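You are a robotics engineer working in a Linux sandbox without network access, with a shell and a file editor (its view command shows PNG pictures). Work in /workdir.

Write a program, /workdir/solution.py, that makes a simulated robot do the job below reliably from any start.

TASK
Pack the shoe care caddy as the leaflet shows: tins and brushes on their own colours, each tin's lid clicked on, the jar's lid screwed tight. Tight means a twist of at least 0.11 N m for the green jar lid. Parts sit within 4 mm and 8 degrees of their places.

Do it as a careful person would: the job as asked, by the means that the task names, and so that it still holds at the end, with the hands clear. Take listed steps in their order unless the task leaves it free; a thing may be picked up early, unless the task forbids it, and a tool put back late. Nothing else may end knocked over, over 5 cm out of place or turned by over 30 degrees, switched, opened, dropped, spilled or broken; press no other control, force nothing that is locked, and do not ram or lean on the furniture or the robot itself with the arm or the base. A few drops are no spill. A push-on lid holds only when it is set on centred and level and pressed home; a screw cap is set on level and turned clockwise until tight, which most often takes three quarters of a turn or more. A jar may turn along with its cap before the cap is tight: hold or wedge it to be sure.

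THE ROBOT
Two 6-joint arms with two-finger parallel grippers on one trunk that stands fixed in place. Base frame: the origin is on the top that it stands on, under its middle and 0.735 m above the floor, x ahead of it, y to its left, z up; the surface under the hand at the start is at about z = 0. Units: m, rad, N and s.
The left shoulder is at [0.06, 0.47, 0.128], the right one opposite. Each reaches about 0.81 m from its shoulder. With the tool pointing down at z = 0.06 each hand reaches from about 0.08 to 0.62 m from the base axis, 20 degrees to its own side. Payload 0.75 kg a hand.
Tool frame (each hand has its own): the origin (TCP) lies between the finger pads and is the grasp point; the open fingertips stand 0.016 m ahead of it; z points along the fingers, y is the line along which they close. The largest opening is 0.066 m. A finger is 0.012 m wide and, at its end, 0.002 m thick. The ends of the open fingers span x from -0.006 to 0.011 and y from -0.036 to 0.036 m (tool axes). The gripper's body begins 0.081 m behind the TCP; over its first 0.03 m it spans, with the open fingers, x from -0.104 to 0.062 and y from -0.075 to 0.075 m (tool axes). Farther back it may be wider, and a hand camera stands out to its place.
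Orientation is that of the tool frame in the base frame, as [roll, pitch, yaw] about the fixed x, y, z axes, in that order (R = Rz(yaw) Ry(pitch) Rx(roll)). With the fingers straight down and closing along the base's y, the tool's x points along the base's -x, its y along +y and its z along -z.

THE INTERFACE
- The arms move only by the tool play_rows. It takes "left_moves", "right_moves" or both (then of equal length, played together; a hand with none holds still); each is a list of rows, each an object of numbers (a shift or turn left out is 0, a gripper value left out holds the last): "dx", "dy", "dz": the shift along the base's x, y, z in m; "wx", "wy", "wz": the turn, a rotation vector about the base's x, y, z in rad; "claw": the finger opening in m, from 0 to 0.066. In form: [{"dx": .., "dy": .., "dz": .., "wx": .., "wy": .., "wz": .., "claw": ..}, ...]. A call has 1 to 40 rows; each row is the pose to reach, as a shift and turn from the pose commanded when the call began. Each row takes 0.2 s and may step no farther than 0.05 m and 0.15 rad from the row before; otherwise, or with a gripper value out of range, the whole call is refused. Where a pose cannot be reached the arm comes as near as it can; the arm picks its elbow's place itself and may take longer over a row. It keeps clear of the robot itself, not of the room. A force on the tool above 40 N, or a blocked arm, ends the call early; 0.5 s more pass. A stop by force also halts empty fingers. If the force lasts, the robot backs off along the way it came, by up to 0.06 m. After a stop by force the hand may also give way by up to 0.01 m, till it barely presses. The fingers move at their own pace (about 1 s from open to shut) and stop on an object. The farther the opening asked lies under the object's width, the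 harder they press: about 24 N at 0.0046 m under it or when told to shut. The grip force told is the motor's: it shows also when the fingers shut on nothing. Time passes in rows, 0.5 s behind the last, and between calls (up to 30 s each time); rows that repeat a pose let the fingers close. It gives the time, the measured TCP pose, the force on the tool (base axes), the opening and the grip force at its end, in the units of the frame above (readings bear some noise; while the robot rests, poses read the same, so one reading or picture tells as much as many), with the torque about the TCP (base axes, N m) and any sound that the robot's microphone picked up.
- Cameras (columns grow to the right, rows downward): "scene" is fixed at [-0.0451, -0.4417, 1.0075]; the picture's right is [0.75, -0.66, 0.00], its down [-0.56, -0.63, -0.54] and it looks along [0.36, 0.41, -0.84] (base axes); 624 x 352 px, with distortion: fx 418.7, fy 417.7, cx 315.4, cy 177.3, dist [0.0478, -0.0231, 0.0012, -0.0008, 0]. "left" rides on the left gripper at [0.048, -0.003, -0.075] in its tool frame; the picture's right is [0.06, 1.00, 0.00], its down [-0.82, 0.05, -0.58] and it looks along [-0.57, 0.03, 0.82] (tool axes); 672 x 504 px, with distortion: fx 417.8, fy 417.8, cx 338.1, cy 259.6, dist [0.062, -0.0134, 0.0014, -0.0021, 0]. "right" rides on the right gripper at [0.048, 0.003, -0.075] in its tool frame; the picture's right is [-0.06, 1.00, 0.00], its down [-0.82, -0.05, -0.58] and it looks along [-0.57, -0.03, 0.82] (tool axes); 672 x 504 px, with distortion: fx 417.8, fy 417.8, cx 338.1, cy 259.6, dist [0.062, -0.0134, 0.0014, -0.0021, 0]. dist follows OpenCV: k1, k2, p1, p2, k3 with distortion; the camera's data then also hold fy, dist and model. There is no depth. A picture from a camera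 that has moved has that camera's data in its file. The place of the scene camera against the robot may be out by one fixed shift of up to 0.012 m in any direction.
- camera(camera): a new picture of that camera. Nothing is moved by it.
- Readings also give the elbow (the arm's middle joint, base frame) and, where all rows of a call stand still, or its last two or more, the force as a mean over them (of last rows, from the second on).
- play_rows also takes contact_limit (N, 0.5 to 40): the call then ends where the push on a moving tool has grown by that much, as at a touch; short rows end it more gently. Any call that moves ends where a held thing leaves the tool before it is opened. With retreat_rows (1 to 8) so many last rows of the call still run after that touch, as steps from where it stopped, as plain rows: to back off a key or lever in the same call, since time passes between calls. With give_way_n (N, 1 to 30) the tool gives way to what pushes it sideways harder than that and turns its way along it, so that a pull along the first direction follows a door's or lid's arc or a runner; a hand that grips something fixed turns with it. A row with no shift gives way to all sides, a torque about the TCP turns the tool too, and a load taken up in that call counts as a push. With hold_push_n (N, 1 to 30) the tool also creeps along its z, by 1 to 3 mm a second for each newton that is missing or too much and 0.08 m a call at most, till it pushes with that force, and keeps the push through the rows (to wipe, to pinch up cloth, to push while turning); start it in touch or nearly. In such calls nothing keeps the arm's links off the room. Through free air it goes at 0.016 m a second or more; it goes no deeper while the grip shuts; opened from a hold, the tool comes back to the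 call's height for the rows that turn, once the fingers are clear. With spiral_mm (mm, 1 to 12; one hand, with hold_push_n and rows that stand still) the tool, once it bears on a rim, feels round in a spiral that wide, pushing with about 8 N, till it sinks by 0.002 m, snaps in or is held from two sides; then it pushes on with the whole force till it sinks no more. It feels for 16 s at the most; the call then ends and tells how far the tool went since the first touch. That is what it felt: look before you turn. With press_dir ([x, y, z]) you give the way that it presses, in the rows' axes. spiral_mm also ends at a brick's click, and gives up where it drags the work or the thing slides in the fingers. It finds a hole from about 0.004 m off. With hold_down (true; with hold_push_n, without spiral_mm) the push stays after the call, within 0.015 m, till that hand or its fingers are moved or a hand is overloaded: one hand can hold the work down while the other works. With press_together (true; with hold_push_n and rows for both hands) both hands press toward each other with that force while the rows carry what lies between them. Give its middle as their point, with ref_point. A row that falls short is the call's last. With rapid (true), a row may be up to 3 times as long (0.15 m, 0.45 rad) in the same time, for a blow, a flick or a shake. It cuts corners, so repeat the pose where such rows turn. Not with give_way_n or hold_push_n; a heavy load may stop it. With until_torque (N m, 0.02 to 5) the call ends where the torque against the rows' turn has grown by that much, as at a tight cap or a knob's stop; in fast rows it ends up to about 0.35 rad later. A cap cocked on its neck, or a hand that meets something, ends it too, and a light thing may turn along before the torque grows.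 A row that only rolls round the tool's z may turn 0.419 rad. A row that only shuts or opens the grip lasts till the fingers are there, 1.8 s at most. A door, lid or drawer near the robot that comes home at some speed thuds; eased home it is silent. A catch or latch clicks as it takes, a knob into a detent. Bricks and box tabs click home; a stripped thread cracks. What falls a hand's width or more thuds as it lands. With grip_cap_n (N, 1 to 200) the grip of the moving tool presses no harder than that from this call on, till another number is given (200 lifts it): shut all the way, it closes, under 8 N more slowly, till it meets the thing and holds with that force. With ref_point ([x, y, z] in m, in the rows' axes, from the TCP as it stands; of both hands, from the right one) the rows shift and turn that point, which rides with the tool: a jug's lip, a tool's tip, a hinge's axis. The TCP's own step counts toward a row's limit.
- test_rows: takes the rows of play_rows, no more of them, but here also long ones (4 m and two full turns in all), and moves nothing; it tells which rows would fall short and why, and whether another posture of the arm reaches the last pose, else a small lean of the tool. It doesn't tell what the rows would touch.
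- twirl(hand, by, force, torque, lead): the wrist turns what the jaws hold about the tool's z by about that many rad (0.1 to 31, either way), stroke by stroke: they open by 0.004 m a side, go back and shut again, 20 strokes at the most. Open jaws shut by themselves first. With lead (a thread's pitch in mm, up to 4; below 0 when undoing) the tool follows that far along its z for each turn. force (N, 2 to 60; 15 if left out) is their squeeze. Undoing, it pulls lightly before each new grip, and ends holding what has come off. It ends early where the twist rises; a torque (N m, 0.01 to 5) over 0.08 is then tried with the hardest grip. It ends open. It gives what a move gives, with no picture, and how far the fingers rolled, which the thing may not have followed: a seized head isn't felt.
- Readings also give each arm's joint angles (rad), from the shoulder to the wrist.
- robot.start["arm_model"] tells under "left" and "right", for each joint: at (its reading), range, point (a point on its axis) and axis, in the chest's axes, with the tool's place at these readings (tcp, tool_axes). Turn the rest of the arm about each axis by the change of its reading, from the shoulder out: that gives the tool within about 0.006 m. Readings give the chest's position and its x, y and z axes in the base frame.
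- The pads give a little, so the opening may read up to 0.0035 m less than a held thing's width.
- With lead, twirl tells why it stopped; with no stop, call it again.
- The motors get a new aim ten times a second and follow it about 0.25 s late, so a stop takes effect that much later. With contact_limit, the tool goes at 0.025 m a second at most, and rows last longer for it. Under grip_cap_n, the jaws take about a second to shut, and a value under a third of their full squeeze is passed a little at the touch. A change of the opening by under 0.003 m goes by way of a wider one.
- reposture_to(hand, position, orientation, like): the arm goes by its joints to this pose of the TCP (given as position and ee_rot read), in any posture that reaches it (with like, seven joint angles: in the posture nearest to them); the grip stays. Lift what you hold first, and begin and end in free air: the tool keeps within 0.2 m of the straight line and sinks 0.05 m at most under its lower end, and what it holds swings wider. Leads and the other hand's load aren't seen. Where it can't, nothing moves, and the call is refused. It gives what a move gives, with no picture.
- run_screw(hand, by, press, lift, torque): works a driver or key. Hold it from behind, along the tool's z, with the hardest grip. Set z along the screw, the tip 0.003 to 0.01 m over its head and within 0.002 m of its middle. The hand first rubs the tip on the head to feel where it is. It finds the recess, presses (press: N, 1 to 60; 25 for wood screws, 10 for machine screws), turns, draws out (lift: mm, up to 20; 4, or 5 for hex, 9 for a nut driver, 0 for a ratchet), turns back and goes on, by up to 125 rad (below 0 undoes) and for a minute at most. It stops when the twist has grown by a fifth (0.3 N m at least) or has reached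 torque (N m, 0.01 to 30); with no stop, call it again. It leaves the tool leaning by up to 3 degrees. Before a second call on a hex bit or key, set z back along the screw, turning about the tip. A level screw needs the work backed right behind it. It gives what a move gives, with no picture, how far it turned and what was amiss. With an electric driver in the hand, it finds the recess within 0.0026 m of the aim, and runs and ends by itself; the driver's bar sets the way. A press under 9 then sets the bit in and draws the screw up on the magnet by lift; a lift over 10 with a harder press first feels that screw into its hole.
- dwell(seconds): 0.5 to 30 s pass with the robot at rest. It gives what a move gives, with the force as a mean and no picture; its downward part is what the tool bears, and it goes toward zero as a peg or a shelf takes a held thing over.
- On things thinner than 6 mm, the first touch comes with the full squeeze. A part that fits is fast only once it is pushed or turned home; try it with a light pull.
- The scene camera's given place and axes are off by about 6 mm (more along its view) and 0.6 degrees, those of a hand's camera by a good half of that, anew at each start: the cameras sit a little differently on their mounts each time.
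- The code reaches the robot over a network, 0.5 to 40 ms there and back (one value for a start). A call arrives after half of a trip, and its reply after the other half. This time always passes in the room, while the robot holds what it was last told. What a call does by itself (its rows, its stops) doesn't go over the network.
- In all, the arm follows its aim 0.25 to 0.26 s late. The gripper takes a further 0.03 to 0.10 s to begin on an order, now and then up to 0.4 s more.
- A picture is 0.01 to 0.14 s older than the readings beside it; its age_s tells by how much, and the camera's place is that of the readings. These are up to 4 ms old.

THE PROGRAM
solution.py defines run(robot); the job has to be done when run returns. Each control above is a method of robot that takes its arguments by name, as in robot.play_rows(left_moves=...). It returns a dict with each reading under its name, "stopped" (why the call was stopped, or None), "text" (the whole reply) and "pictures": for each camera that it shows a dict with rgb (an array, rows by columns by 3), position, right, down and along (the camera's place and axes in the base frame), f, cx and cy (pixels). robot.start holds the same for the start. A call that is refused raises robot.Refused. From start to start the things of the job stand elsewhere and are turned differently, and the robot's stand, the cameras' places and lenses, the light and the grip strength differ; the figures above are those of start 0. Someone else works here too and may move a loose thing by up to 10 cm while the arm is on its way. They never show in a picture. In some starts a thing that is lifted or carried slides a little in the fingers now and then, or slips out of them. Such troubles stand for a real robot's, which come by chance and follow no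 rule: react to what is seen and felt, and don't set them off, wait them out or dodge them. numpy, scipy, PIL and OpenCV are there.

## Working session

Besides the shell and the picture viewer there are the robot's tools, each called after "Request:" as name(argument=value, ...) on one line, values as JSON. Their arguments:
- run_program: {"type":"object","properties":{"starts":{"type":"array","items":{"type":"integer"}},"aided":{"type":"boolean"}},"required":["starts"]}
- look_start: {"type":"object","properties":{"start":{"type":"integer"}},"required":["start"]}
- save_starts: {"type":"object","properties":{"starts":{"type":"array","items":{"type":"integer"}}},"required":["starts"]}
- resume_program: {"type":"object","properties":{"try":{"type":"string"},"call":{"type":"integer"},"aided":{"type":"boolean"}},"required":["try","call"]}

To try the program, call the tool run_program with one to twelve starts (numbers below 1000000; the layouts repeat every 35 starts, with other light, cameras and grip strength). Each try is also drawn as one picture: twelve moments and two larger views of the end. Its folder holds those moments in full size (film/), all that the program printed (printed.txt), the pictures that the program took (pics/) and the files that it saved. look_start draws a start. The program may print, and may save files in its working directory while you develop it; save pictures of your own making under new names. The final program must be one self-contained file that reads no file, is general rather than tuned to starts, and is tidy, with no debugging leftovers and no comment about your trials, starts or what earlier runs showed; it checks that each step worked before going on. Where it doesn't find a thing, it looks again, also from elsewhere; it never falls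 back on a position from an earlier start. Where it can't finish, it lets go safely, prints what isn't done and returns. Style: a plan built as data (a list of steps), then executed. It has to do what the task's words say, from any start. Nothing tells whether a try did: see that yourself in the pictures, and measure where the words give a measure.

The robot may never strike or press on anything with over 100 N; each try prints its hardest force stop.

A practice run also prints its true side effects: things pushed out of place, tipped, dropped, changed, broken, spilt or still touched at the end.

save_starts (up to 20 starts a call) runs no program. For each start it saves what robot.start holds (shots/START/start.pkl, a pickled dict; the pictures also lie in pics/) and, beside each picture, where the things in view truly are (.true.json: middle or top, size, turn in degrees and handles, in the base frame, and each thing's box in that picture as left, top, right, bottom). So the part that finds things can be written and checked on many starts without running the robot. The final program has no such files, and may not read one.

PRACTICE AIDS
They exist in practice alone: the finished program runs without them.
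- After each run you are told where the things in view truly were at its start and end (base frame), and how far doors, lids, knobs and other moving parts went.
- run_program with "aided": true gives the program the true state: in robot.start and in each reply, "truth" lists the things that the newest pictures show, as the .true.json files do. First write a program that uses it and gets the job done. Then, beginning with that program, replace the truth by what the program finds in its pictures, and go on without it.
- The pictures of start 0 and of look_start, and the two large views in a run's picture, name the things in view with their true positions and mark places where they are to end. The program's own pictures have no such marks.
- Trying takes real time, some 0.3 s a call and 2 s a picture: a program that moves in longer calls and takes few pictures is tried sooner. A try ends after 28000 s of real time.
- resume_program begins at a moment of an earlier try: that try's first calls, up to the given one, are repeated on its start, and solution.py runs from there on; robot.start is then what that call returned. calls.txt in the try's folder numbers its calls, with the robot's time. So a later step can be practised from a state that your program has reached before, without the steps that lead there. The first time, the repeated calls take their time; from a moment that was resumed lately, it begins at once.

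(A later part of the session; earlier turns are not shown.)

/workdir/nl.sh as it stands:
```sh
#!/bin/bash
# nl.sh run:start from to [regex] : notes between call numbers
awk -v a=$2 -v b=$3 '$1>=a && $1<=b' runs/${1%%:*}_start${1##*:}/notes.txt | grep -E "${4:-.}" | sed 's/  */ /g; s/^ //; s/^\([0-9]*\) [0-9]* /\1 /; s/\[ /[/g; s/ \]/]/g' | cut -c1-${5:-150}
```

Request:
run_program(starts=[38,45,53], aided=true)

```text
start 38: the program ran to its end; ended at 3267 s after 1168 calls; force stops 0; side effects: none; picture: runs/029_start38/film.png
truly, at the start (base frame, m): red wax tin middle [0.298, 0.499, 0.015], turned 68.0 degrees; blue wax tin middle [0.552, 0.307, 0.011], turned 56.0 degrees; yellow wax tin middle [0.467, 0.495, 0.016], turned -60.0 degrees; shoe cream jar middle [0.622, 0.39, 0.025], turned 8.0 degrees; black travel brush middle [0.2, -0.197, 0.024], turned -141.0 degrees; beige travel brush middle [0.483, -0.378, 0.025], turned 163.0 degrees; dauber brush middle [0.534, -0.224, 0.052], turned 20.0 degrees; dauber brush middle [0.228, -0.359, 0.06], turned 66.0 degrees; pocket horn middle [0.449, -0.299, 0.072], turned -90.0 degrees; suede eraser middle [0.221, -0.112, 0.037], turned -32.0 degrees; proofing stick middle [0.225, -0.289, 0.047], turned 152.0 degrees; red wax lid middle [0.201, 0.348, 0.011], turned -82.0 degrees; blue wax lid middle [0.257, 0.268, 0.013], turned 22.0 degrees; yellow wax lid middle [0.201, 0.079, 0.011], turned 152.0 degrees; green jar lid middle [0.32, 0.364, 0.015], turned -6.0 degrees; drying block middle [0.452, -0.243, 0.023], turned -90.0 degrees
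truly, at the end (base frame, m): red wax tin middle [0.3, 0.157, 0.033], turned -23.0 degrees; blue wax tin middle [0.552, 0.307, 0.011], turned 56.0 degrees; yellow wax tin middle [0.467, 0.495, 0.016], turned -60.0 degrees; shoe cream jar middle [0.622, 0.39, 0.025], turned 8.0 degrees; black travel brush middle [0.367, 0.117, 0.048], turned 90.0 degrees; beige travel brush middle [0.368, -0.036, 0.039], turned -90.0 degrees; dauber brush middle [0.534, -0.224, 0.052], turned 20.0 degrees; dauber brush middle [0.228, -0.359, 0.06], turned 66.0 degrees; pocket horn middle [0.449, -0.299, 0.072], turned -90.0 degrees; suede eraser middle [0.221, -0.112, 0.037], turned -32.0 degrees; proofing stick middle [0.225, -0.289, 0.047], turned 152.0 degrees; red wax lid middle [0.09, 0.164, 0.005], turned -103.0 degrees; blue wax lid middle [0.257, 0.268, 0.013], turned 22.0 degrees; yellow wax lid middle [0.201, 0.079, 0.011], turned 152.0 degrees; green jar lid middle [0.32, 0.364, 0.015], turned -6.0 degrees; drying block middle [0.452, -0.243, 0.023], turned -90.0 degrees
Not done: place red lid
Not done: click red lid
Not done: place jar
Not done: place jar lid
Not done: screw jar lid

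start 45: the program crashed; ended at 3529 s after 1301 calls; force stops 0; side effects: cream lid is still touched; picture: runs/029_start45/film.png
truly, at the start (base frame, m): red wax tin middle [0.465, 0.321, 0.019], turned -73.0 degrees; blue wax tin middle [0.141, 0.083, 0.016], turned -154.0 degrees; yellow wax tin middle [0.338, 0.311, 0.019], turned 40.0 degrees; shoe cream jar middle [0.432, 0.394, 0.033], turned -86.0 degrees; black travel brush middle [0.328, -0.475, 0.017], turned -9.0 degrees; beige travel brush middle [0.269, -0.319, 0.025], turned 163.0 degrees; dauber brush middle [0.358, -0.404, 0.06], turned -1.0 degrees; dauber brush middle [0.231, -0.228, 0.06], turned 139.0 degrees; pocket horn middle [0.399, -0.349, 0.072], turned -90.0 degrees; suede eraser middle [0.46, -0.34, 0.037], turned -13.0 degrees; proofing stick middle [0.435, -0.085, 0.047], turned -165.0 degrees; red wax lid middle [0.142, 0.279, 0.01], turned -31.0 degrees; blue wax lid middle [0.25, 0.312, 0.013], turned 30.0 degrees; yellow wax lid middle [0.144, -0.023, 0.01], turned 33.0 degrees; green jar lid middle [0.227, 0.451, 0.011], turned 135.0 degrees; shoe care caddy middle [0.308, -0.008, 0.031], turned -90.0 degrees
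truly, at the end (base frame, m): red wax tin middle [0.251, 0.11, 0.033], turned -120.0 degrees; blue wax tin middle [0.141, 0.083, 0.016], turned -154.0 degrees; yellow wax tin middle [0.338, 0.311, 0.019], turned 40.0 degrees; shoe cream jar middle [0.25, -0.12, 0.046], turned 90.0 degrees; black travel brush middle [0.319, 0.071, 0.039], turned 90.0 degrees; beige travel brush middle [0.319, -0.085, 0.039], turned 90.0 degrees; dauber brush middle [0.358, -0.404, 0.06], turned -1.0 degrees; dauber brush middle [0.231, -0.228, 0.06], turned 139.0 degrees; pocket horn middle [0.399, -0.349, 0.072], turned -90.0 degrees; suede eraser middle [0.46, -0.34, 0.037], turned -13.0 degrees; proofing stick middle [0.435, -0.085, 0.047], turned -165.0 degrees; red wax lid middle [0.025, 0.137, 0.005], turned 151.0 degrees; blue wax lid middle [0.25, 0.312, 0.013], turned 30.0 degrees; yellow wax lid middle [0.144, -0.023, 0.01], turned 33.0 degrees; green jar lid middle [0.251, -0.12, 0.078], turned 120.0 degrees; shoe care caddy middle [0.309, -0.006, 0.031], turned -90.0 degrees
Traceback (most recent call last):
  File "solution.py", line 2236, in run
    try: _run(W)
         ~~~~^^^
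  File "solution.py", line 2135, in run
    packer.execute(PLAN)
    ~~~~~~~~~~~~~~^^^^^^
  File "solution.py", line 2111, in execute
    failures[action, name] += 0.5 if self.attempt(getattr(self, action), self.named(name)) else 1
                                     ~~~~~~~~~~~~^^^^^^^^^^^^^^^^^^^^^^^^^^^^^^^^^^^^^^^^^
  File "solution.py", line 2086, in attempt
    action(*arguments)
    ~~~~~~^^^^^^^^^^^^
  File "solution.py", line 2215, in place
    _place(self,thing)
    ~~~~~~^^^^^^^^^^^^
  File "solution.py", line 2000, in place
    self.move(thing, leg)
    ~~~~~~~~~^^^^^^^^^^^^
  File "solution.py", line 1934, in move
    self.set_down(arm, thing.entry if stop is None else stop)
    ~~~~~~~~~~~~~^^^^^^^^^^^^^^^^^^^^^^^^^^^^^^^^^^^^^^^^^^^^
  File "solution.py", line 1857, in set_down
    miss = self.lower(arm, landing, shifted(goal, offset), max(depth - ENTRY, -1.5 * MM), True)
  File "solution.py", line 1803, in lower
    miss = misfit(arm.held, self.refit_held(arm), goal)
                            ~~~~~~~~~~~~~~~^^^^^
  File "solution.py", line 1742, in refit_held
    views, tool = self.looks(arm, thing), arm.tool()
                  ~~~~~~~~~~^^^^^^^^^^^^
  File "solution.py", line 1725, in looks
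    return [self.look(each, thing) for each in (arm, self.other(arm)) if each is arm or not each.parked]
            ~~~~~~~~~^^^^^^^^^^^^^
  File "solution.py", line 1468, in look
    view = self.snap(arm)
  File "solution.py", line 1432, in snap
    picture = arm.ask('camera', camera=arm.side)['pictures'][arm.side]
              ~~~~~~~^^^^^^^^^^^^^^^^^^^^^^^^^^^
  File "solution.py", line 243, in ask
    reply = getattr(self.robot, control)(**arguments)
  File "solution.py", line 2222, in call
    if DEV['calls']>DEV.get('most',1300): raise SystemError('too many calls')
                                          ^^^^^^^^^^^^^^^^^^^^^^^^^^^^^^^^^^^
SystemError: too many calls

start 53: the program crashed; ended at 3892 s after 1301 calls; force stops 0; side effects: none; picture: runs/029_start53/film.png
truly, at the start (base frame, m): red wax tin middle [0.15, 0.236, 0.017], turned -162.0 degrees; blue wax tin middle [0.532, 0.297, 0.011], turned 171.0 degrees; yellow wax tin middle [0.151, 0.31, 0.017], turned -83.0 degrees; shoe cream jar middle [0.341, 0.391, 0.033], turned -147.0 degrees; black travel brush middle [0.187, -0.275, 0.025], turned -178.0 degrees; beige travel brush middle [0.318, -0.476, 0.017], turned 3.0 degrees; dauber brush middle [0.434, -0.499, 0.01], turned -5.0 degrees; dauber brush middle [0.496, -0.27, 0.052], turned 119.0 degrees; pocket horn middle [0.399, -0.349, 0.072], turned -90.0 degrees; suede eraser middle [0.177, -0.381, 0.037], turned -105.0 degrees; proofing stick middle [0.234, -0.325, 0.047], turned 102.0 degrees; red wax lid middle [0.421, 0.419, 0.013], turned 30.0 degrees; blue wax lid middle [0.304, 0.285, 0.013], turned -73.0 degrees; yellow wax lid middle [0.16, -0.004, 0.013], turned 1.0 degrees; green jar lid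 middle [0.382, 0.301, 0.015], turned -149.0 degrees; shoe care caddy middle [0.308, -0.008, 0.031], turned -90.0 degrees
truly, at the end (base frame, m): red wax tin middle [0.25, 0.107, 0.033], turned -6.0 degrees; blue wax tin middle [0.532, 0.297, 0.011], turned 171.0 degrees; yellow wax tin middle [0.151, 0.31, 0.017], turned -83.0 degrees; shoe cream jar middle [0.341, 0.391, 0.033], turned -147.0 degrees; black travel brush middle [0.319, 0.069, 0.039], turned -90.0 degrees; beige travel brush middle [0.296, -0.512, 0.017], turned -89.0 degrees; dauber brush middle [0.434, -0.499, 0.01], turned -5.0 degrees; dauber brush middle [0.496, -0.27, 0.052], turned 119.0 degrees; pocket horn middle [0.399, -0.349, 0.072], turned -90.0 degrees; suede eraser middle [0.177, -0.381, 0.037], turned -105.0 degrees; proofing stick middle [0.234, -0.325, 0.047], turned 102.0 degrees; red wax lid middle [0.07, 0.109, 0.005], turned 138.0 degrees; blue wax lid middle [0.304, 0.285, 0.013], turned -73.0 degrees; yellow wax lid middle [0.16, -0.004, 0.013], turned 1.0 degrees; green jar lid middle [0.382, 0.301, 0.015], turned -149.0 degrees; shoe care caddy middle [0.308, -0.008, 0.031], turned -90.0 degrees
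Robot())
  File "solution.py", line 2236, in run
    try: _run(W)
         ~~~~^^^
  File "solution.py", line 2135, in run
    packer.execute(PLAN)
    ~~~~~~~~~~~~~~^^^^^^
  File "solution.py", line 2111, in execute
    failures[action, name] += 0.5 if self.attempt(getattr(self, action), self.named(name)) else 1
                                     ~~~~~~~~~~~~^^^^^^^^^^^^^^^^^^^^^^^^^^^^^^^^^^^^^^^^^
  File "solution.py", line 2086, in attempt
    action(*arguments)
    ~~~~~~^^^^^^^^^^^^
  File "solution.py", line 2215, in place
    _place(self,thing)
    ~~~~~~^^^^^^^^^^^^
  File "solution.py", line 1992, in place
    self.find(thing)
    ~~~~~~~~~^^^^^^^
  File "solution.py", line 1923, in find
    self.locate([thing])
    ~~~~~~~~~~~^^^^^^^^^
  File "solution.py", line 1550, in locate
    views += tour()
             ~~~~^^
  File "solution.py", line 1546, in <lambda>
    lambda: self.tour(SWEEP), lambda: self.tour(SURVEY)]
                                      ~~~~~~~~~^^^^^^^^
  File "solution.py", line 1498, in tour
    return self.inspect([(arm, np.array([x, y * side, 30]) * MM, distance, heading * side, tilt)
           ~~~~~~~~~~~~^^^^^^^^^^^^^^^^^^^^^^^^^^^^^^^^^^^^^^^^^^^^^^^^^^^^^^^^^^^^^^^^^^^^^^^^^
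                         for arm, side in zip(self.arms, (-1, 1)) for x, y, distance, heading, tilt in sights])
                         ^^^^^^^^^^^^^^^^^^^^^^^^^^^^^^^^^^^^^^^^^^^^^^^^^^^^^^^^^^^^^^^^^^^^^^^^^^^^^^^^^^^^^^
  File "solution.py", line 1493, in inspect
    if self.visit(arm, *sight):
       ~~~~~~~~~~^^^^^^^^^^^^^
  File "solution.py", line 1485, in visit
    self.travel(arm, q, WIDE)
    ~~~~~~~~~~~^^^^^^^^^^^^^^
  File "solution.py", line 2203, in travel
    _travel(self,arm,goal,claw)
    ~~~~~~~^^^^^^^^^^^^^^^^^^^^
  File "solution.py", line 1398, in travel
    stopped = arm.follow(path, claw=claw)
  File "solution.py", line 293, in follow
    stopped = self.play(aims + [aims[-1]] * rest + [path[-1]], **options)
  File "solution.py", line 277, in play
    self.reply = self.ask('play_rows', **{self.side + '_moves': moves}, **options)
                 ~~~~~~~~^^^^^^^^^^^^^^^^^^^^^^^^^^^^^^^^^^^^^^^^^^^^^^^^^^^^^^^^^
  File "solution.py", line 243, in ask
    reply = getattr(self.robot, control)(**arguments)
  File "solution.py", line 2222, in call
    if DEV['calls']>DEV.get('most',1300): raise SystemError('too many calls')
                                          ^^^^^^^^^^^^^^^^^^^^^^^^^^^^^^^^^^^
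SystemError: too many calls
```

```bash
cd /workdir; for s in 38 45 53; do echo "== $s"; grep -E "LEG|TROUBLE|OVERTURN|FAILED|twisted" runs/029_start$s/notes.txt | sed -E 's/\.[0-9]+//g; s/\. / /g; s/\.\]/]/g; s/ +/ /g; s/\[ /[/g; s/^ ([0-9]+) [0-9]+ /\1 /; s/ from//; s/ z \[[^]]*\]//; s/LEG //; s/TROUBLE/!/' | cut -c1-80 | tr '\n' ';' | cut -c1-2600; echo; done
```

```text
== 38
52 OVERTURN black brush;52 black brush right 11 [-155 -238 7] to [-212 -240 73];69 black brush right 11 [-241 -240 37] to [-266 -293 51];71 ! black brush is not where it was;75 black brush right 1 [-263 -241 0] to home;80 ! black brush is not in the fingers;85 black brush right 1 [-261 -235 -5] to home;102 OVERTURN beige brush;102 beige brush right 0 [125 -419 8 ] to home;123 red tin left 0 [-59 456 3] to home;141 OVERTURN red lid;141 red lid left 11 [-159 305 14] to [-245 120 26];273 ! red lid is not to be found;338 red lid left 0 [-269 123 0] to home;344 ! stopped in row 7 (left hand): the held thing left the tool; the commanded ;466 ! red lid is not to be found;587 ! red lid is not to be found;708 ! red lid is not to be found;820 ! jar is not to be found;929 ! jar is not to be found;934 jar left 3 [126 240 37] to [-267 -21 22 ];936 ! jar is not where it was;1048 2935 ! jar is not to be found;1157 3235 ! jar is not to be found;

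== 45
104 OVERTURN black brush;104 black brush right 10 [19 -467 -0] to [-30 -467 73];236 ! black brush is not to be found;240 black brush right 1 [-27 -508 0] to home;245 ! black brush is not in the fingers;251 black brush right 0 [-25 -510 -2] to home;256 ! black brush is not in the fingers;261 black brush right 1 [-26 -509 -5] to home;317 black brush right 11 [8 92 65] to [-221 -193 51];324 ! no clear way;341 black brush right 11 [-223 -241 37] to [-266 -233 51];361 black brush right 0 [-261 -234 0] to home;382 OVERTURN beige brush;382 beige brush right 10 [-39 -311 8] to [-48 -346 81];408 beige brush right 11 [-93 -319 42] to [-206 -233 51];428 beige brush right 0 [-210 -229 0] to home;451 red tin left 0 [157 329 8 ] to home;469 OVERTURN red lid;469 red lid left 11 [-166 287 14] to [-184 277 26];485 red lid left 1 [-184 278 27] to home;530 red lid left 0 [-57 114 41 ] to home;569 ! red lid has not clicked on;569 red lid left 0 [-58 114 40] to home;571 ! red lid is not where it was;579 red lid left 0 [-58 115 35] to home;587 ! the grip does not suit the place;725 ! red lid is not to be found;845 ! red lid is not to be found;965 ! red lid is not to be found;965 jar left 0 [124 402 8 ] to home;987 OVERTURN jar lid;987 jar lid left 11 [-80 459 17] to [-233 -96 20];1018 2883 jar lid right 1 [-232 -102 20] to home;1049 2975 jar lid right 0 [-55 -112 71] to home;1094 3068 ! jar lid does not go in;1120 3134 jar lid right 0 [-199 -157 -0 ] to home;1187 3262 ! jar lid does not go in;1202 3297 jar lid right 0 [-176 -119 -0 ] to home;1244 3387 ! jar lid does not go in;1263 3424 jar lid right 11 [-242 -89 22] to [-231 -163 20];1266 3442 ! jar lid is not where it was;1271 3460 jar lid right 0 [-244 -87 -0 ] to home;

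== 53
109 OVERTURN black brush;109 black brush right 10 [-93 -266 8 ] to [-183 -246 73];112 ! black brush is not where it was;117 black brush right 0 [-120 -266 7] to home;135 OVERTURN beige brush;135 beige brush right 10 [9 -468 0] to [-15 -467 73];255 ! beige brush is not to be found;363 ! beige brush is not to be found;471 ! beige brush is not to be found;579 ! beige brush is not to be found;683 ! beige brush is not to be found;683 red tin left 0 [-155 244 6] to home;705 OVERTURN red lid;705 red lid left 11 [113 426 18] to [-214 102 26];846 ! red lid is not to be found;971 ! red lid is not to be found;1097 3262 ! red lid is not to be found;1218 3632 ! red lid is not to be found;
```

```bash
cd /workdir && cat pv.py | head -30; ./nl.sh 029:45 469 600 "LEG|refit|held|TROUBLE|SOUND|press" 130 | awk 'NR<12 || /LEG|TROUB|refit|SOUND|press/' | head -40; ./nl.sh 029:38 52 101 "LEG|refit|held|closed|TROUBLE" 130
```

```text
import sys,cv2
from tools import sheet
run=sys.argv[1]; ims=[];lab=[]; o=dict(a.split('=') for a in sys.argv[2:] if '=' in a)
for a in sys.argv[2:]:
    if '=' in a: continue
    s,ns=a.split(':')
    for n in ns.split(','):
        im=cv2.imread('runs/%s_start%s/p%03d.jpg'%(run,s,int(n))); k=float(o.get('k',1)); ims.append(cv2.resize(im,None,fx=k,fy=k,interpolation=cv2.INTER_AREA)); lab.append(s+':'+n)
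sheet(ims,'v/a.png',int(o.get('cols',2)),labels=lab)
469 refit p71 red tin cad 0.95 sh 0.80 od 1.33 move [-0.1 -0.1 -0.2 -0.5 2.9 0.3] err [-0.5 -0.3 0.1] tilt 0/0
469 LEG red lid left 11.29 from [-166.4 287.2 14.7] z [-55.7 -0.8 -83.] to [-184.3 277.5 26.8]
472 refit p72 red lid cad 0.00 sh 0.79 od 2.10 move [0.4 0.3 0.1 -0.3 1.4 -1.5] err [1. 0.5 -0.2] tilt 169/11
478 held p73 red lid cad 0.00 sh 0.57 od 0.47 move [-0.5 -0.2 -0.4 -0.5 4.4 6.6] err [0.1 -0.2 0.8] tilt 89/92
480 held p74 red lid cad 0.00 sh 0.51 od 0.47 move [0.2 0.1 -0.2 4.9 -4.5 1.] err [0.6 0.4 0.2] tilt 90/91
482 held p75 red lid cad 0.00 sh 0.55 od 0.47 move [-0. -0. 0. 3.8 2. -0.2] err [0.2 -0.1 0.5] tilt 90/90
485 refit p76 red lid cad 0.00 sh 0.68 od 1.99 move [0.1 1.9 -0.1 15.1 -29.2 0.8] err [1.2 -0.3 0.6] tilt 88/90
485 LEG red lid left 1.86 from [-184.1 278.3 27.4] z [-59.3 -33.8 -73.1] to home
487 refit p77 red lid cad 0.00 sh 0.40 od 2.41 move [-2.9 -0.2 -0.4 -22.8 26.3 -4.4] err [-1.7 -0.5 -0.] tilt 90/90
493 held p78 red lid cad 0.97 sh 0.34 od 1.47 move [-0.6 -0.7 2.2 -0.9 -2.9 -2.1] err [-0.3 0.1 0.9] tilt 1/178
495 held p79 red lid cad 0.99 sh 0.49 od 0.97 move [-2.8 -2. 4.6 21.3 -34.6 -0.8] err [-3. -2.2 5.7] tilt 2/180
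522 refit p92 red lid cad 0.91 sh 0.43 od 1.89 move [-8.5 -5.7 3.1 277.9 -290.5 -200.2] err [-2.9 -0.3 -4.6] tilt 1/180
530 LEG red lid left 0.53 from [-57.5 114.8 41.] z [10.5 -12.4 -98.7] to home
532 refit p93 red lid cad 0.97 sh 0.43 od 1.65 move [-0.8 2.3 1.3 93.9 99.8 -2.4] err [-2.3 2.2 -0.7] tilt 2/180
551 refit p100 red lid cad 0.96 sh 0.57 od 2.43 move [0.2 0.9 -0.3 -6.3 119.2 21.5] err [-0.8 0.6 -3.6] tilt 1/180
554 refit p101 red lid cad 0.97 sh 0.40 od 2.08 move [0.3 -0.8 1.2 -10.5 77.2 -0.3] err [-0.2 -0.1 -2.3] tilt 5/180
557 press 8 
558 press 14 
559 press 20 
561 refit p102 red lid cad 0.98 sh 0.51 od 1.30 move [-0.4 1.3 4. -31.6 149.7 96.7] err [1.1 0.4 1.6] tilt 14/180
569 TROUBLE red lid has not clicked on
569 LEG red lid left 0.62 from [-58.8 114.5 40.9] z [-0.1 -16.7 -98.6] to home
571 refit p103 red lid cad 0.98 sh 0.48 od 1.96 move [0.5 1.3 -4. 165. -2.7 -11.] err [-0.3 0.9 -6.1] tilt 0/180
571 TROUBLE red lid is not where it was
579 LEG red lid left 0.71 from [-58.7 115. 35.5] z [12.3 -12.5 -98.5] to home
581 refit p104 red lid cad 0.99 sh 0.45 od 1.61 move [-0.5 0.7 1.6 123.7 122.9 0.7] err [-1.2 0.8 -5.9] tilt 0/180
587 TROUBLE the grip does not suit the place
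52 LEG black brush right 11.75 from [-155.1 -238.8 7.5] z [74. 53.4 -40.8] to [-212. -240. 73.2]
55 refit p1 black brush cad 0.81 sh 0.80 od 2.01 move [0.6 0.6 0. 1.8 0.5 -3.3] err [1.2 1. 0.3] tilt 8/8
58 closed 39.10 40.00 33.20
62 held p2 black brush cad 0.99 sh 0.68 od 2.02 move [0.5 -0.4 0.8 -2.3 -1.9 -9.1] err [1.2 0.8 -0.1] tilt 130/129
64 held p3 black brush cad 0.97 sh 0.70 od 1.83 move [0.3 -0.1 0.2 -3.1 -4.8 -4.] err [2. -0.2 -0.6] tilt 130/129
66 held p4 black brush cad 0.99 sh 0.68 od 1.86 move [0.2 -0.1 0.1 -3.1 -3.8 -3.4] err [1.4 0.1 -0.8] tilt 130/129
69 refit p5 black brush cad 0.97 sh 0.59 od 0.53 move [-28.8 -0.2 -34.9 -2.4 -807.6 16.4] err [18.6 -0.2 3.4] tilt 177/180
69 LEG black brush right 11.32 from [-241.5 -240.1 37.3] z [66.5 0.4 -74.7] to [-266.6 -293.3 51.7]
71 refit p6 black brush cad 0.00 sh 0.70 od 1.94 move [-19.5 0.2 -3.2 47.6 -51.2 -15.5] err [-0.1 0.8 0.2] tilt 178/180
71 TROUBLE black brush is not where it was
75 LEG black brush right 1.33 from [-263.9 -241.3 0.1] z [-50. -0.1 -86.6] to home
77 refit p7 black brush cad 0.00 sh 0.60 od 1.86 move [2.3 4.1 -0.1 -1.5 -0.4 -7.2] err [-0.5 2.8 -0.] tilt 0/180
80 closed 33.00 40.00 33.10
80 TROUBLE black brush is not in the fingers
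85 LEG black brush right 1.42 from [-261. -235.9 -5.4] z [-46.9 10.8 -87.6] to home
87 refit p8 black brush cad 0.00 sh 0.81 od 2.36 move [-0.4 2.2 -0.1 0. 2. 2.] err [-0.9 2.4 -5.6] tilt 7/180
90 closed 38.90 40.00 33.30
93 held p9 black brush cad 0.91 sh 0.51 od 1.27 move [0. 1.3 -1.9 36.2 9.7 2.8] err [0.1 1.4 -8.] tilt 7/176
95 held p10 black brush cad 0.95 sh 0.56 od 1.16 move [-0.2 0.2 -0.2 1.1 6.5 -0.7] err [0.8 1.8 -8.1] tilt 7/176
97 held p11 black brush cad 0.99 sh 0.62 od 1.10 move [-0.1 7.6 -0.2 -0.2 3.2 0.3] err [0.7 9.7 -8.2] tilt 8/175
99 held p12 black brush cad 0.95 sh 0.44 od 1.08 move [-0.1 1.2 0. -8. 1.6 1.6] err [-0.1 11.2 -8.6] tilt 8/175
```

```bash
cd /workdir && python3 pv.py 029 45:72,76,77,93 38:6,7 cols=3 k=0.8
```

```text
(no output)
```

View /workdir/v/a.png

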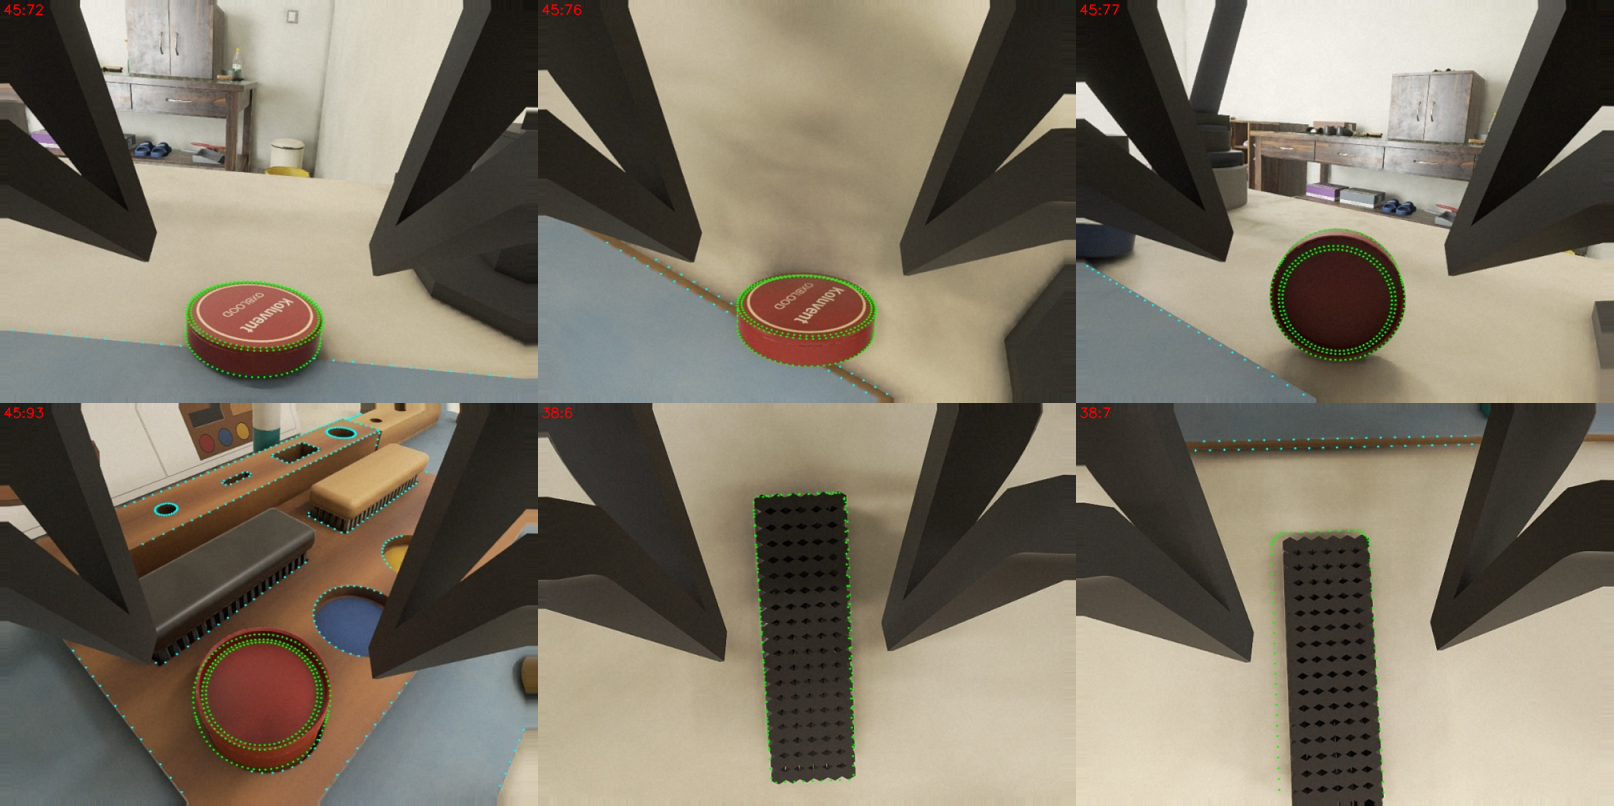

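```bash
cd /workdir && cat rp.py; cat r1.py; cat vw.py | head -30; grep -n "def \|^class" src/e_vision.py
```

```text
# replay of a run's pictures through the present code
from vw import *
import json,lib,time,re
lib.note=lambda *a:None
class Replay:
    class Refused(Exception): pass
    def __init__(s,key):
        s.run,s.st=key.split(':'); s.dir='/workdir/runs/%s_start%s/'%(s.run,s.st); s.start=pickle.load(open('/workdir/shots/%s/start.pkl'%s.st,'rb')); s.log=loadall(s.dir+'log.pkl'); s.i=0
        s.pics=sorted((f for f in glob.glob(s.dir+'pics/*.png') if '/000_' not in f),key=lambda f:int(f.split('/')[-1].split('_')[0])); s.pics=dict(zip([i for i,x in enumerate(s.log) if x[0]=='camera'],s.pics))
    def camera(s,camera):
        f=s.pics[s.i][:-4]; assert f.endswith(camera); p=dict(s.start['pictures'][camera]); p['rgb']=cv2.imread(f+'.png')[...,::-1].copy(); return {'pictures':{camera:p}}
def replay(key,upto,cls=Packer,act=None):
    R=Replay(key); C=cls(R); by={A.side:A for A in C.arms}; out=[]
    for R.i,(name,kw,r) in enumerate(R.log[:upto]):
        if name=='camera':
            V=(act or (lambda C,A:C.look(A)))(C,by[kw['camera']]); V.call=R.i+1; out.append(V)
        else:
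            for A in C.arms: A.reply=r
    return C,out
def regain(C,views):
    for A in C.arms:
        own=[V for V in views if V.arm is A]; A.gain=matched_gain(own[:12])
        for V in own:
            V.read_colours(A.gain)
            V.furnish(C.furniture(),True)
from vw import *
from data import TN
import time
by={t.name:t for t in parts_list()}
def err(d,th,F):
    mid=carry(F,th.shape.middle[None])[0]; c=[t for t in d['truth'] or [] if t['name']==TN[th.name]]
    if not c: return np.nan,np.nan
    t=min(c,key=lambda t:size(np.array(t['centre'])-d['off']-mid))
    return size(mid-np.array(t['centre'])+d['off'])*1e3,abs(np.arccos(F[2,2].clip(-1,1))/DEG-t['tilt'])
def prep(d):
    V=mk(d,True); oth=[(by[a].shape,F) for a,F in d['others']]
    for b in oth: V.expect(*b)
    return V,[(LEAFLET,np.eye(4)),(CADDY,pose(-.5*MM*Z))]+oth
if __name__=='__main__':
  run=sys.argv[1]; res=[]; t0=time.time()
  for s in sys.argv[2:]:
    for n,d in views(run+':'+s).items():
        if d['tag']!='refit': continue
        th=by[d['name']]; th.frame=d['before']; V,oth=prep(d); g=resting(V,th,oth)
        a,b=err(d,th,d['frame']),err(d,th,g.frame); res.append(a+b); lost=g.share<(.7 if g.odds<-.5 else .55 if size(at(g.frame)-at(d["before"]))>.004 else .35)
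        if (max(a[0],b[0])>3 or max(a[1],b[1])>4 or lost) and not (lost and b[0]>5): print(s,n,d['name'],'before %.0f/%.0f old %.0f/%.0f new %.0f/%.0f'%(err(d,th,d['before'])+a+b),'sh %.2f od %.1f'%(g.share,g.odds),'LOST' if lost else '')
  print(len(res),np.nanpercentile(res,[50,75,90],axis=0),(time.time()-t0)/len(res))
from lib import *
import pickle,sys,glob
from tools import sheet
np.set_printoptions(linewidth=200,suppress=True,precision=1)
def loadall(p):
    f=open(p,'rb'); out=[]
    while True:
        try: out.append(pickle.load(f))
        except (EOFError,pickle.UnpicklingError): return out
def views(key):
    return {d['n']:d for d in loadall('/workdir/runs/%s_start%s/views.pkl'%tuple(key.split(':')))}
def mk(d,colours=False):
    V=View.__new__(View); V.rgb=cv2.imdecode(np.frombuffer(d['png'],np.uint8),1); V.size=np.array(V.rgb.shape[1::-1]); V.focus,V.centre,V.eye=d['focus'],d['centre'],d['eye']
    V.free=np.unpackbits(d['free'])[:V.size.prod()].reshape(V.rgb.shape[:2]).astype(bool); V.d=d
    if colours:
        V.read_colours(d['gain'])
        for S in (TABLE,WALLS,LEAFLET,CADDY): V.expect(S,np.eye(4))
    return V
def zoom(V,shape,frame,out=420,draw=True,others=(),margin=14):
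    px=V.project(carry(frame,shape.corners))[0]; lo,hi=px.min(0).clip(0,V.size),px.max(0).clip(0,V.size); c=(lo+hi)/2; k=out/((hi-lo).max()+2*margin)
    M=np.array([[-k,0,out/2+k*c[0]],[0,-k,out/2+k*c[1]]]); im=cv2.warpAffine(np.ascontiguousarray(V.rgb[...,::-1]),M,(out,out),flags=cv2.INTER_CUBIC)
    im=(255*(im/255.)**.75).astype(np.uint8)
    if draw:
        for u in V.contour(shape,frame,others)[1]: cv2.circle(im,tuple(np.rint((M@np.r_[u,1])*8).astype(int).tolist()),8,(0,255,0),-1,cv2.LINE_AA,3)
    return im
if __name__=='__main__':
    D=views(sys.argv[1]); o=dict(a.split('=') for a in sys.argv[2:] if '=' in a); ns=[int(a) for a in sys.argv[2:] if '=' not in a]; by={t.name:t for t in parts_list()}
    sheet([zoom(mk(D[n]),by[D[n]['name']].shape,D[n]['frame'],int(o.get('out',420)),int(o.get('draw',1))) for n in ns],'v/a.png',int(o.get('cols',4)),labels=ns)
6:def spread(shift, turn):
11:def picture_pose(picture):
16:class View:
19:    def __init__(self, picture, eye):
30:    def silhouette(self, points):
33:    def block(self, bodies):
40:    def first_gain(self):
46:    def read_colours(self, gain):
53:    def layer(self, shape, frame):
72:    def expect(self, shape, frame):
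79:    def furnish(self, bodies, searching):
88:    def project(self, points):
92:    def rays(self, pixels):
96:    def shows(self, points):
102:    def contour(self, shape, frame, others=()):
117:    def nearest_edges(self, pixels, normals, reach):
132:    def slopes(self, points, normals, pivot):
140:def turned(frame, twist, pivot):
144:def fit_edges(views, shape, frame, doubt, others=(), pivot=None, reaches=(5, 3, 2, 2)):
177:def colour_cells(rgb):
186:def colour_chances(cells, total):
191:def paint_chances(colour, light, shade, gloss, tint, count=40000):
207:def colour_match(view, shape, frames, count=160):
225:def colour_odds(view, shape, frame):
233:def climb(merit, frame, doubt, pivot, rounds=8, count=300):
```

```bash
cd /workdir && sed -n '16,88p;177,245p' src/e_vision.py; cat src/c00_paints.py | cut -c1-140; grep -A17 "found;" runs/029_start38/notes.txt | grep -E "None|found"; grep -A17 "found;" runs/028_start38/notes.txt | grep -E "None|found| jar  *\["
```

```text
class View:
    """A picture without lens distortion, the pose of its camera and the pixels that the hand leaves free."""

    def __init__(self, picture, eye):
        self.focus = np.array([picture['f'], picture.get('fy', picture['f'])])
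        self.centre = np.array([picture['cx'], picture['cy']])
        self.size = np.array(picture['rgb'].shape[1::-1])
        lens = np.vstack([np.c_[np.diag(self.focus), self.centre], Z])
        maps = cv2.initUndistortRectifyMap(lens, np.array(picture.get('dist', [0] * 5), float), None, lens,
                                           tuple(self.size), cv2.CV_32FC1)
        self.rgb = cv2.remap(picture['rgb'], *maps, cv2.INTER_CUBIC, borderMode=cv2.BORDER_REPLICATE)
        self.free = np.all([(part > 3) & (part < end - 4) for part, end in zip(maps, self.size)], 0)
        self.eye = eye

    def silhouette(self, points):
        return cv2.convexHull(np.rint(np.clip(self.project(points)[0], -9000, 9000)).astype(np.int32))

    def block(self, bodies):
        """Takes convex bodies, given by their corners, out of the free pixels."""
        mask = np.zeros(self.free.shape, np.uint8)
        for corners in bodies:
            cv2.fillConvexPoly(mask, self.silhouette(corners), 1)
        self.free &= cv2.dilate(mask, np.ones((15, 15), np.uint8)) == 0

    def first_gain(self):
        """The factors that make the lighter pixels look like the table."""
        pixels = self.rgb[self.free][::7].astype(float)
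        low, high = np.percentile(pixels.sum(1), [82, 95])
        return 0.96 * np.array(PAINTS['table'][0]) / np.median(pixels[(pixels.sum(1) >= low) & (pixels.sum(1) <= high)], 0)

    def read_colours(self, gain):
        """Sorts the pixels, four at a time, by colour; until told better, bare table is expected everywhere."""
        self.colours = cv2.resize(self.rgb, None, fx=0.5, fy=0.5, interpolation=cv2.INTER_AREA)
        self.cells, self.usable = colour_cells(self.colours * np.float32(gain)), self.free[::2, ::2]
        self.ground = LOG_GROUNDS[0][self.cells]
        self.depth = np.full(self.cells.shape, np.inf, np.float32)

    def layer(self, shape, frame):
        """The paint and the depth that a shape would show in each colour cell."""
        paints, depths = np.zeros(self.cells.shape, int), np.full(self.cells.shape, np.inf, np.float32)
        for part in shape.parts:
            pixels, depth = self.project(carry(frame, part.corners))
            low, high = (pixels.min(0), pixels.max(0) + 2) if depth.min() > 5 * MM else (0 * self.size, self.size)
            (left, top), (right, bottom) = (np.clip([low, high], 0, self.size) / 2).astype(int)
            if depth.max() < 0.02 or left == right or top == bottom:
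                continue
            box, normals = np.s_[top:bottom, left:right], part.planes[:, :3] @ axes_of(frame).T
            heights = part.planes[:, 3] + normals @ (at(self.eye) - at(frame))
            rays = self.rays(2 * np.mgrid[left:right, top:bottom].T + 0.5).reshape(-1, 3)
            rates = np.float32(normals / -heights[:, None]) @ np.float32(rays.T)
            enter, leave = rates[heights > 0].min(0, initial=1e3), rates[heights < 0].max(0, initial=1e-3)
            hits = np.where(enter > leave, 1 / np.maximum(enter, 1e-3), np.inf).reshape(bottom - top, -1)
            paints[box][hits < depths[box]] = part.paint
            depths[box] = np.minimum(depths[box], hits)
        return paints, depths

    def expect(self, shape, frame):
        """Enters a shape into what the picture is expected to show."""
        paints, depths = self.layer(shape, frame)
        front = depths < self.depth
        self.depth[front], self.ground[front] = depths[front], LOG_GROUNDS[paints[front], self.cells[front]]
        return paints, front

    def furnish(self, bodies, searching):
        """Enters the furniture. In a search, the table may also have any colour that is common on it, as from a sheen."""
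        table = np.zeros(self.cells.shape, bool)
        for shape, frame in bodies:
            table[self.expect(shape, frame)[1]] = shape is TABLE
        if searching:
            common = colour_chances(self.cells[table & self.usable], self.usable.sum())
            self.ground[table] = np.log(np.exp(self.ground[table]) + 0.7 * common[self.cells[table]])

    def project(self, points):
def colour_cells(rgb):
    """Index of each colour in a table over lightness and two hues."""
    logs = np.log(np.minimum(rgb, 260) + np.float32(12))
    hues = np.arcsinh((logs[..., ::2] - logs[..., 1:2]) / 0.15) * 5.5 + 16
    light = np.clip((logs.mean(-1) - 2.9) * 5, 0, 13).astype(np.int32)
    hues = np.clip(hues, 0, 31).astype(np.int32)
    return (light * 32 + hues[..., 0]) * 32 + hues[..., 1]


def colour_chances(cells, total):
    counts = np.bincount(cells.ravel(), minlength=np.prod(CELLS)).reshape(CELLS)
    return gaussian_filter(counts / total, 0.6, mode='nearest').ravel().astype(np.float32)


def paint_chances(colour, light, shade, gloss, tint, count=40000):
    """How a paint may look, in light and shadow and with white glints on it."""
    dice = np.random.default_rng(0)
    dim = dice.normal(0, light, (count, 1)) - shade * dice.exponential(1, (count, 1)) ** 1.5
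    lit = (colour * np.exp(dim + dice.normal(0, tint, (count, 3)))) ** 2.2
    glint = gloss * dice.exponential(1, (count, 1)) ** 3 * np.array(GLINT) ** 2.2
    return colour_chances(colour_cells(np.abs((lit + glint) ** (1 / 2.2) + dice.normal(0, 1.5, (count, 3)))), count)


CHANCES = np.array([paint_chances(*paint) for paint in PAINTS.values()])
LOG_CHANCES = np.log(CHANCES + 0.03 * CHANCES[0] + 1e-5)
TELLING = np.array([0.2 if name in ('white', 'grey') else 1.0 for name in PAINTS])
LOG_GROUNDS = np.log(CHANCES + 0.05 * CHANCES[0] + 0.3 * CHANCES[3:].mean(0) + 1e-5)
LOG_GROUNDS[0] = LOG_GROUNDS[[list(PAINTS).index(name) for name in ('any', 'table', 'white', 'black', 'soot')]].max(0)


def colour_match(view, shape, frames, count=160):
    """For each pose: by how much the cells it covers favour the shape over what else is expected, and their number."""
    pick = slice(0, None, len(shape.skin) // count + 1)
    local = (inverse(view.eye) @ frames).astype(np.float32)
    x, y, z = np.tensordot(local[:, :3], np.float32(np.c_[shape.skin[pick], np.ones(len(shape.skin))[pick]].T), 1) \
        .swapaxes(0, 1)
    depth = np.maximum(z, 0.01)
    facing = at(inverse(local)) @ shape.normals[pick].T - (shape.skin * shape.normals)[pick].sum(1)
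    column, row = ((side / depth * np.float32(view.focus[i] / 2) + np.float32(view.centre[i] / 2 + 0.25))
                   .clip(0, view.size[i] // 2 - 1).astype(np.int32) for i, side in enumerate((x, y)))
    index = row * view.cells.shape[1] + column
    odds = np.clip(LOG_CHANCES[shape.paints[pick], view.cells.take(index)] - view.ground.take(index), -2, 3)
    shown = view.usable.take(index) & (depth < view.depth.take(index) + 6 * MM) & (facing > 0)
    areas = shown * facing / depth ** 3 * (TELLING[shape.paints[pick]] * pick.step
                                           * (0.75 * shape.spacing * view.focus[0]) ** 2)
    return np.array([(odds * areas).sum(1), areas.sum(1)])


def colour_odds(view, shape, frame):
    """Like colour_match for one pose, but exact."""
    paints, depths = view.layer(shape, frame)
    front = (depths < view.depth) & view.usable
    odds, weights = LOG_CHANCES[paints[front], view.cells[front]] - view.ground[front], TELLING[paints[front]]
    return np.array([np.clip(odds, -2, 3) @ weights, weights.sum()])


def climb(merit, frame, doubt, pivot, rounds=8, count=300):
    """The pose of most merit within the doubt: draws poses, and narrows down on the best ones."""
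    dice, mean, cloud = np.random.default_rng(0), np.zeros(6), doubt
    prior, best = np.linalg.inv(doubt), (-np.inf, frame)
    for _ in range(rounds):
        twists = np.vstack([mean, mean + dice.normal(size=(count, 6)) @ np.linalg.cholesky(cloud).T])
        frames = turned(frame, twists, pivot)
        merits = np.where(((twists @ prior) * twists).sum(1) < 30, merit(frames), -np.inf)
        order = np.argsort(-merits)[:count // 10]
        best = max(best, (merits[order[0]], frames[order[0]]), key=lambda entry: entry[0])
        steps = twists[order] - mean
        mean, cloud = mean + steps.mean(0), 0.8 * steps.T @ steps / len(steps) + 0.15 * cloud
    return best
# ---------------------------------------------------------------- paints

GLINT = (205, 200, 190)

# Colour, scatter of its brightness, depth of its shadows, gloss and scatter of its hue.
PAINTS = {
    'any': ((185, 172, 148), 0.15, 0.45, 0.02, 0.08),
    'table': ((216, 203, 173), 0.08, 0.1, 0.008, 0.015),
    'mat': ((138, 149, 148), 0.06, 0.1, 0.001, 0.015),
    'wood': ((163, 112, 71), 0.08, 0.14, 0.003, 0.015),
    'hole': ((58, 35, 16), 0.27, 0.13, 0.001, 0.02),
    'red': ((162, 62, 50), 0.1, 0.15, 0.012, 0.035),
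    'blue': ((65, 88, 125), 0.1, 0.17, 0.02, 0.025),
    'yellow': ((212, 165, 52), 0.1, 0.12, 0.015, 0.03),
    'black': ((82, 77, 67), 0.3, 0.1, 0.01, 0.015),
    'cream': ((206, 189, 151), 0.06, 0.08, 0.008, 0.015),
    'red wax': ((112, 66, 53), 0.08, 0.04, 0.006, 0.02),
    'blue wax': ((75, 72, 75), 0.08, 0.04, 0.006, 0.02),
    'yellow wax': ((187, 125, 62), 0.08, 0.04, 0.008, 0.02),
    'white': ((221, 210, 184), 0.1, 0.25, 0.008, 0.02),
    'green': ((72, 102, 70), 0.1, 0.12, 0.005, 0.035),
    'label': ((70, 88, 64), 0.22, 0.08, 0.05, 0.02),
    'teal': ((48, 108, 97), 0.3, 0.06, 0.004, 0.025),
    'purple': ((92, 60, 104), 0.3, 0.14, 0.012, 0.035),
    'grey': ((208, 194, 164), 0.1, 0.35, 0.005, 0.018),
    'beech': ((195, 149, 91), 0.08, 0.14, 0.004, 0.027),
    'bristle': ((88, 76, 62), 0.15, 0.1, 0.008, 0.015),
    'orange': ((188, 100, 50), 0.09, 0.08, 0.015, 0.035),
    'soot': ((28, 26, 21), 0.35, 0.15, 0.001, 0.02),
    'tan': ((100, 86, 58), 0.4, 0.15, 0.004, 0.025),
}
  52   137 found; cpu 25.18
  52   136 found; cpu 30.73
  52   136    jar [264.8 348.7   0.1] err [ 0.8  0.7 -0.4] tilt 0/0
```

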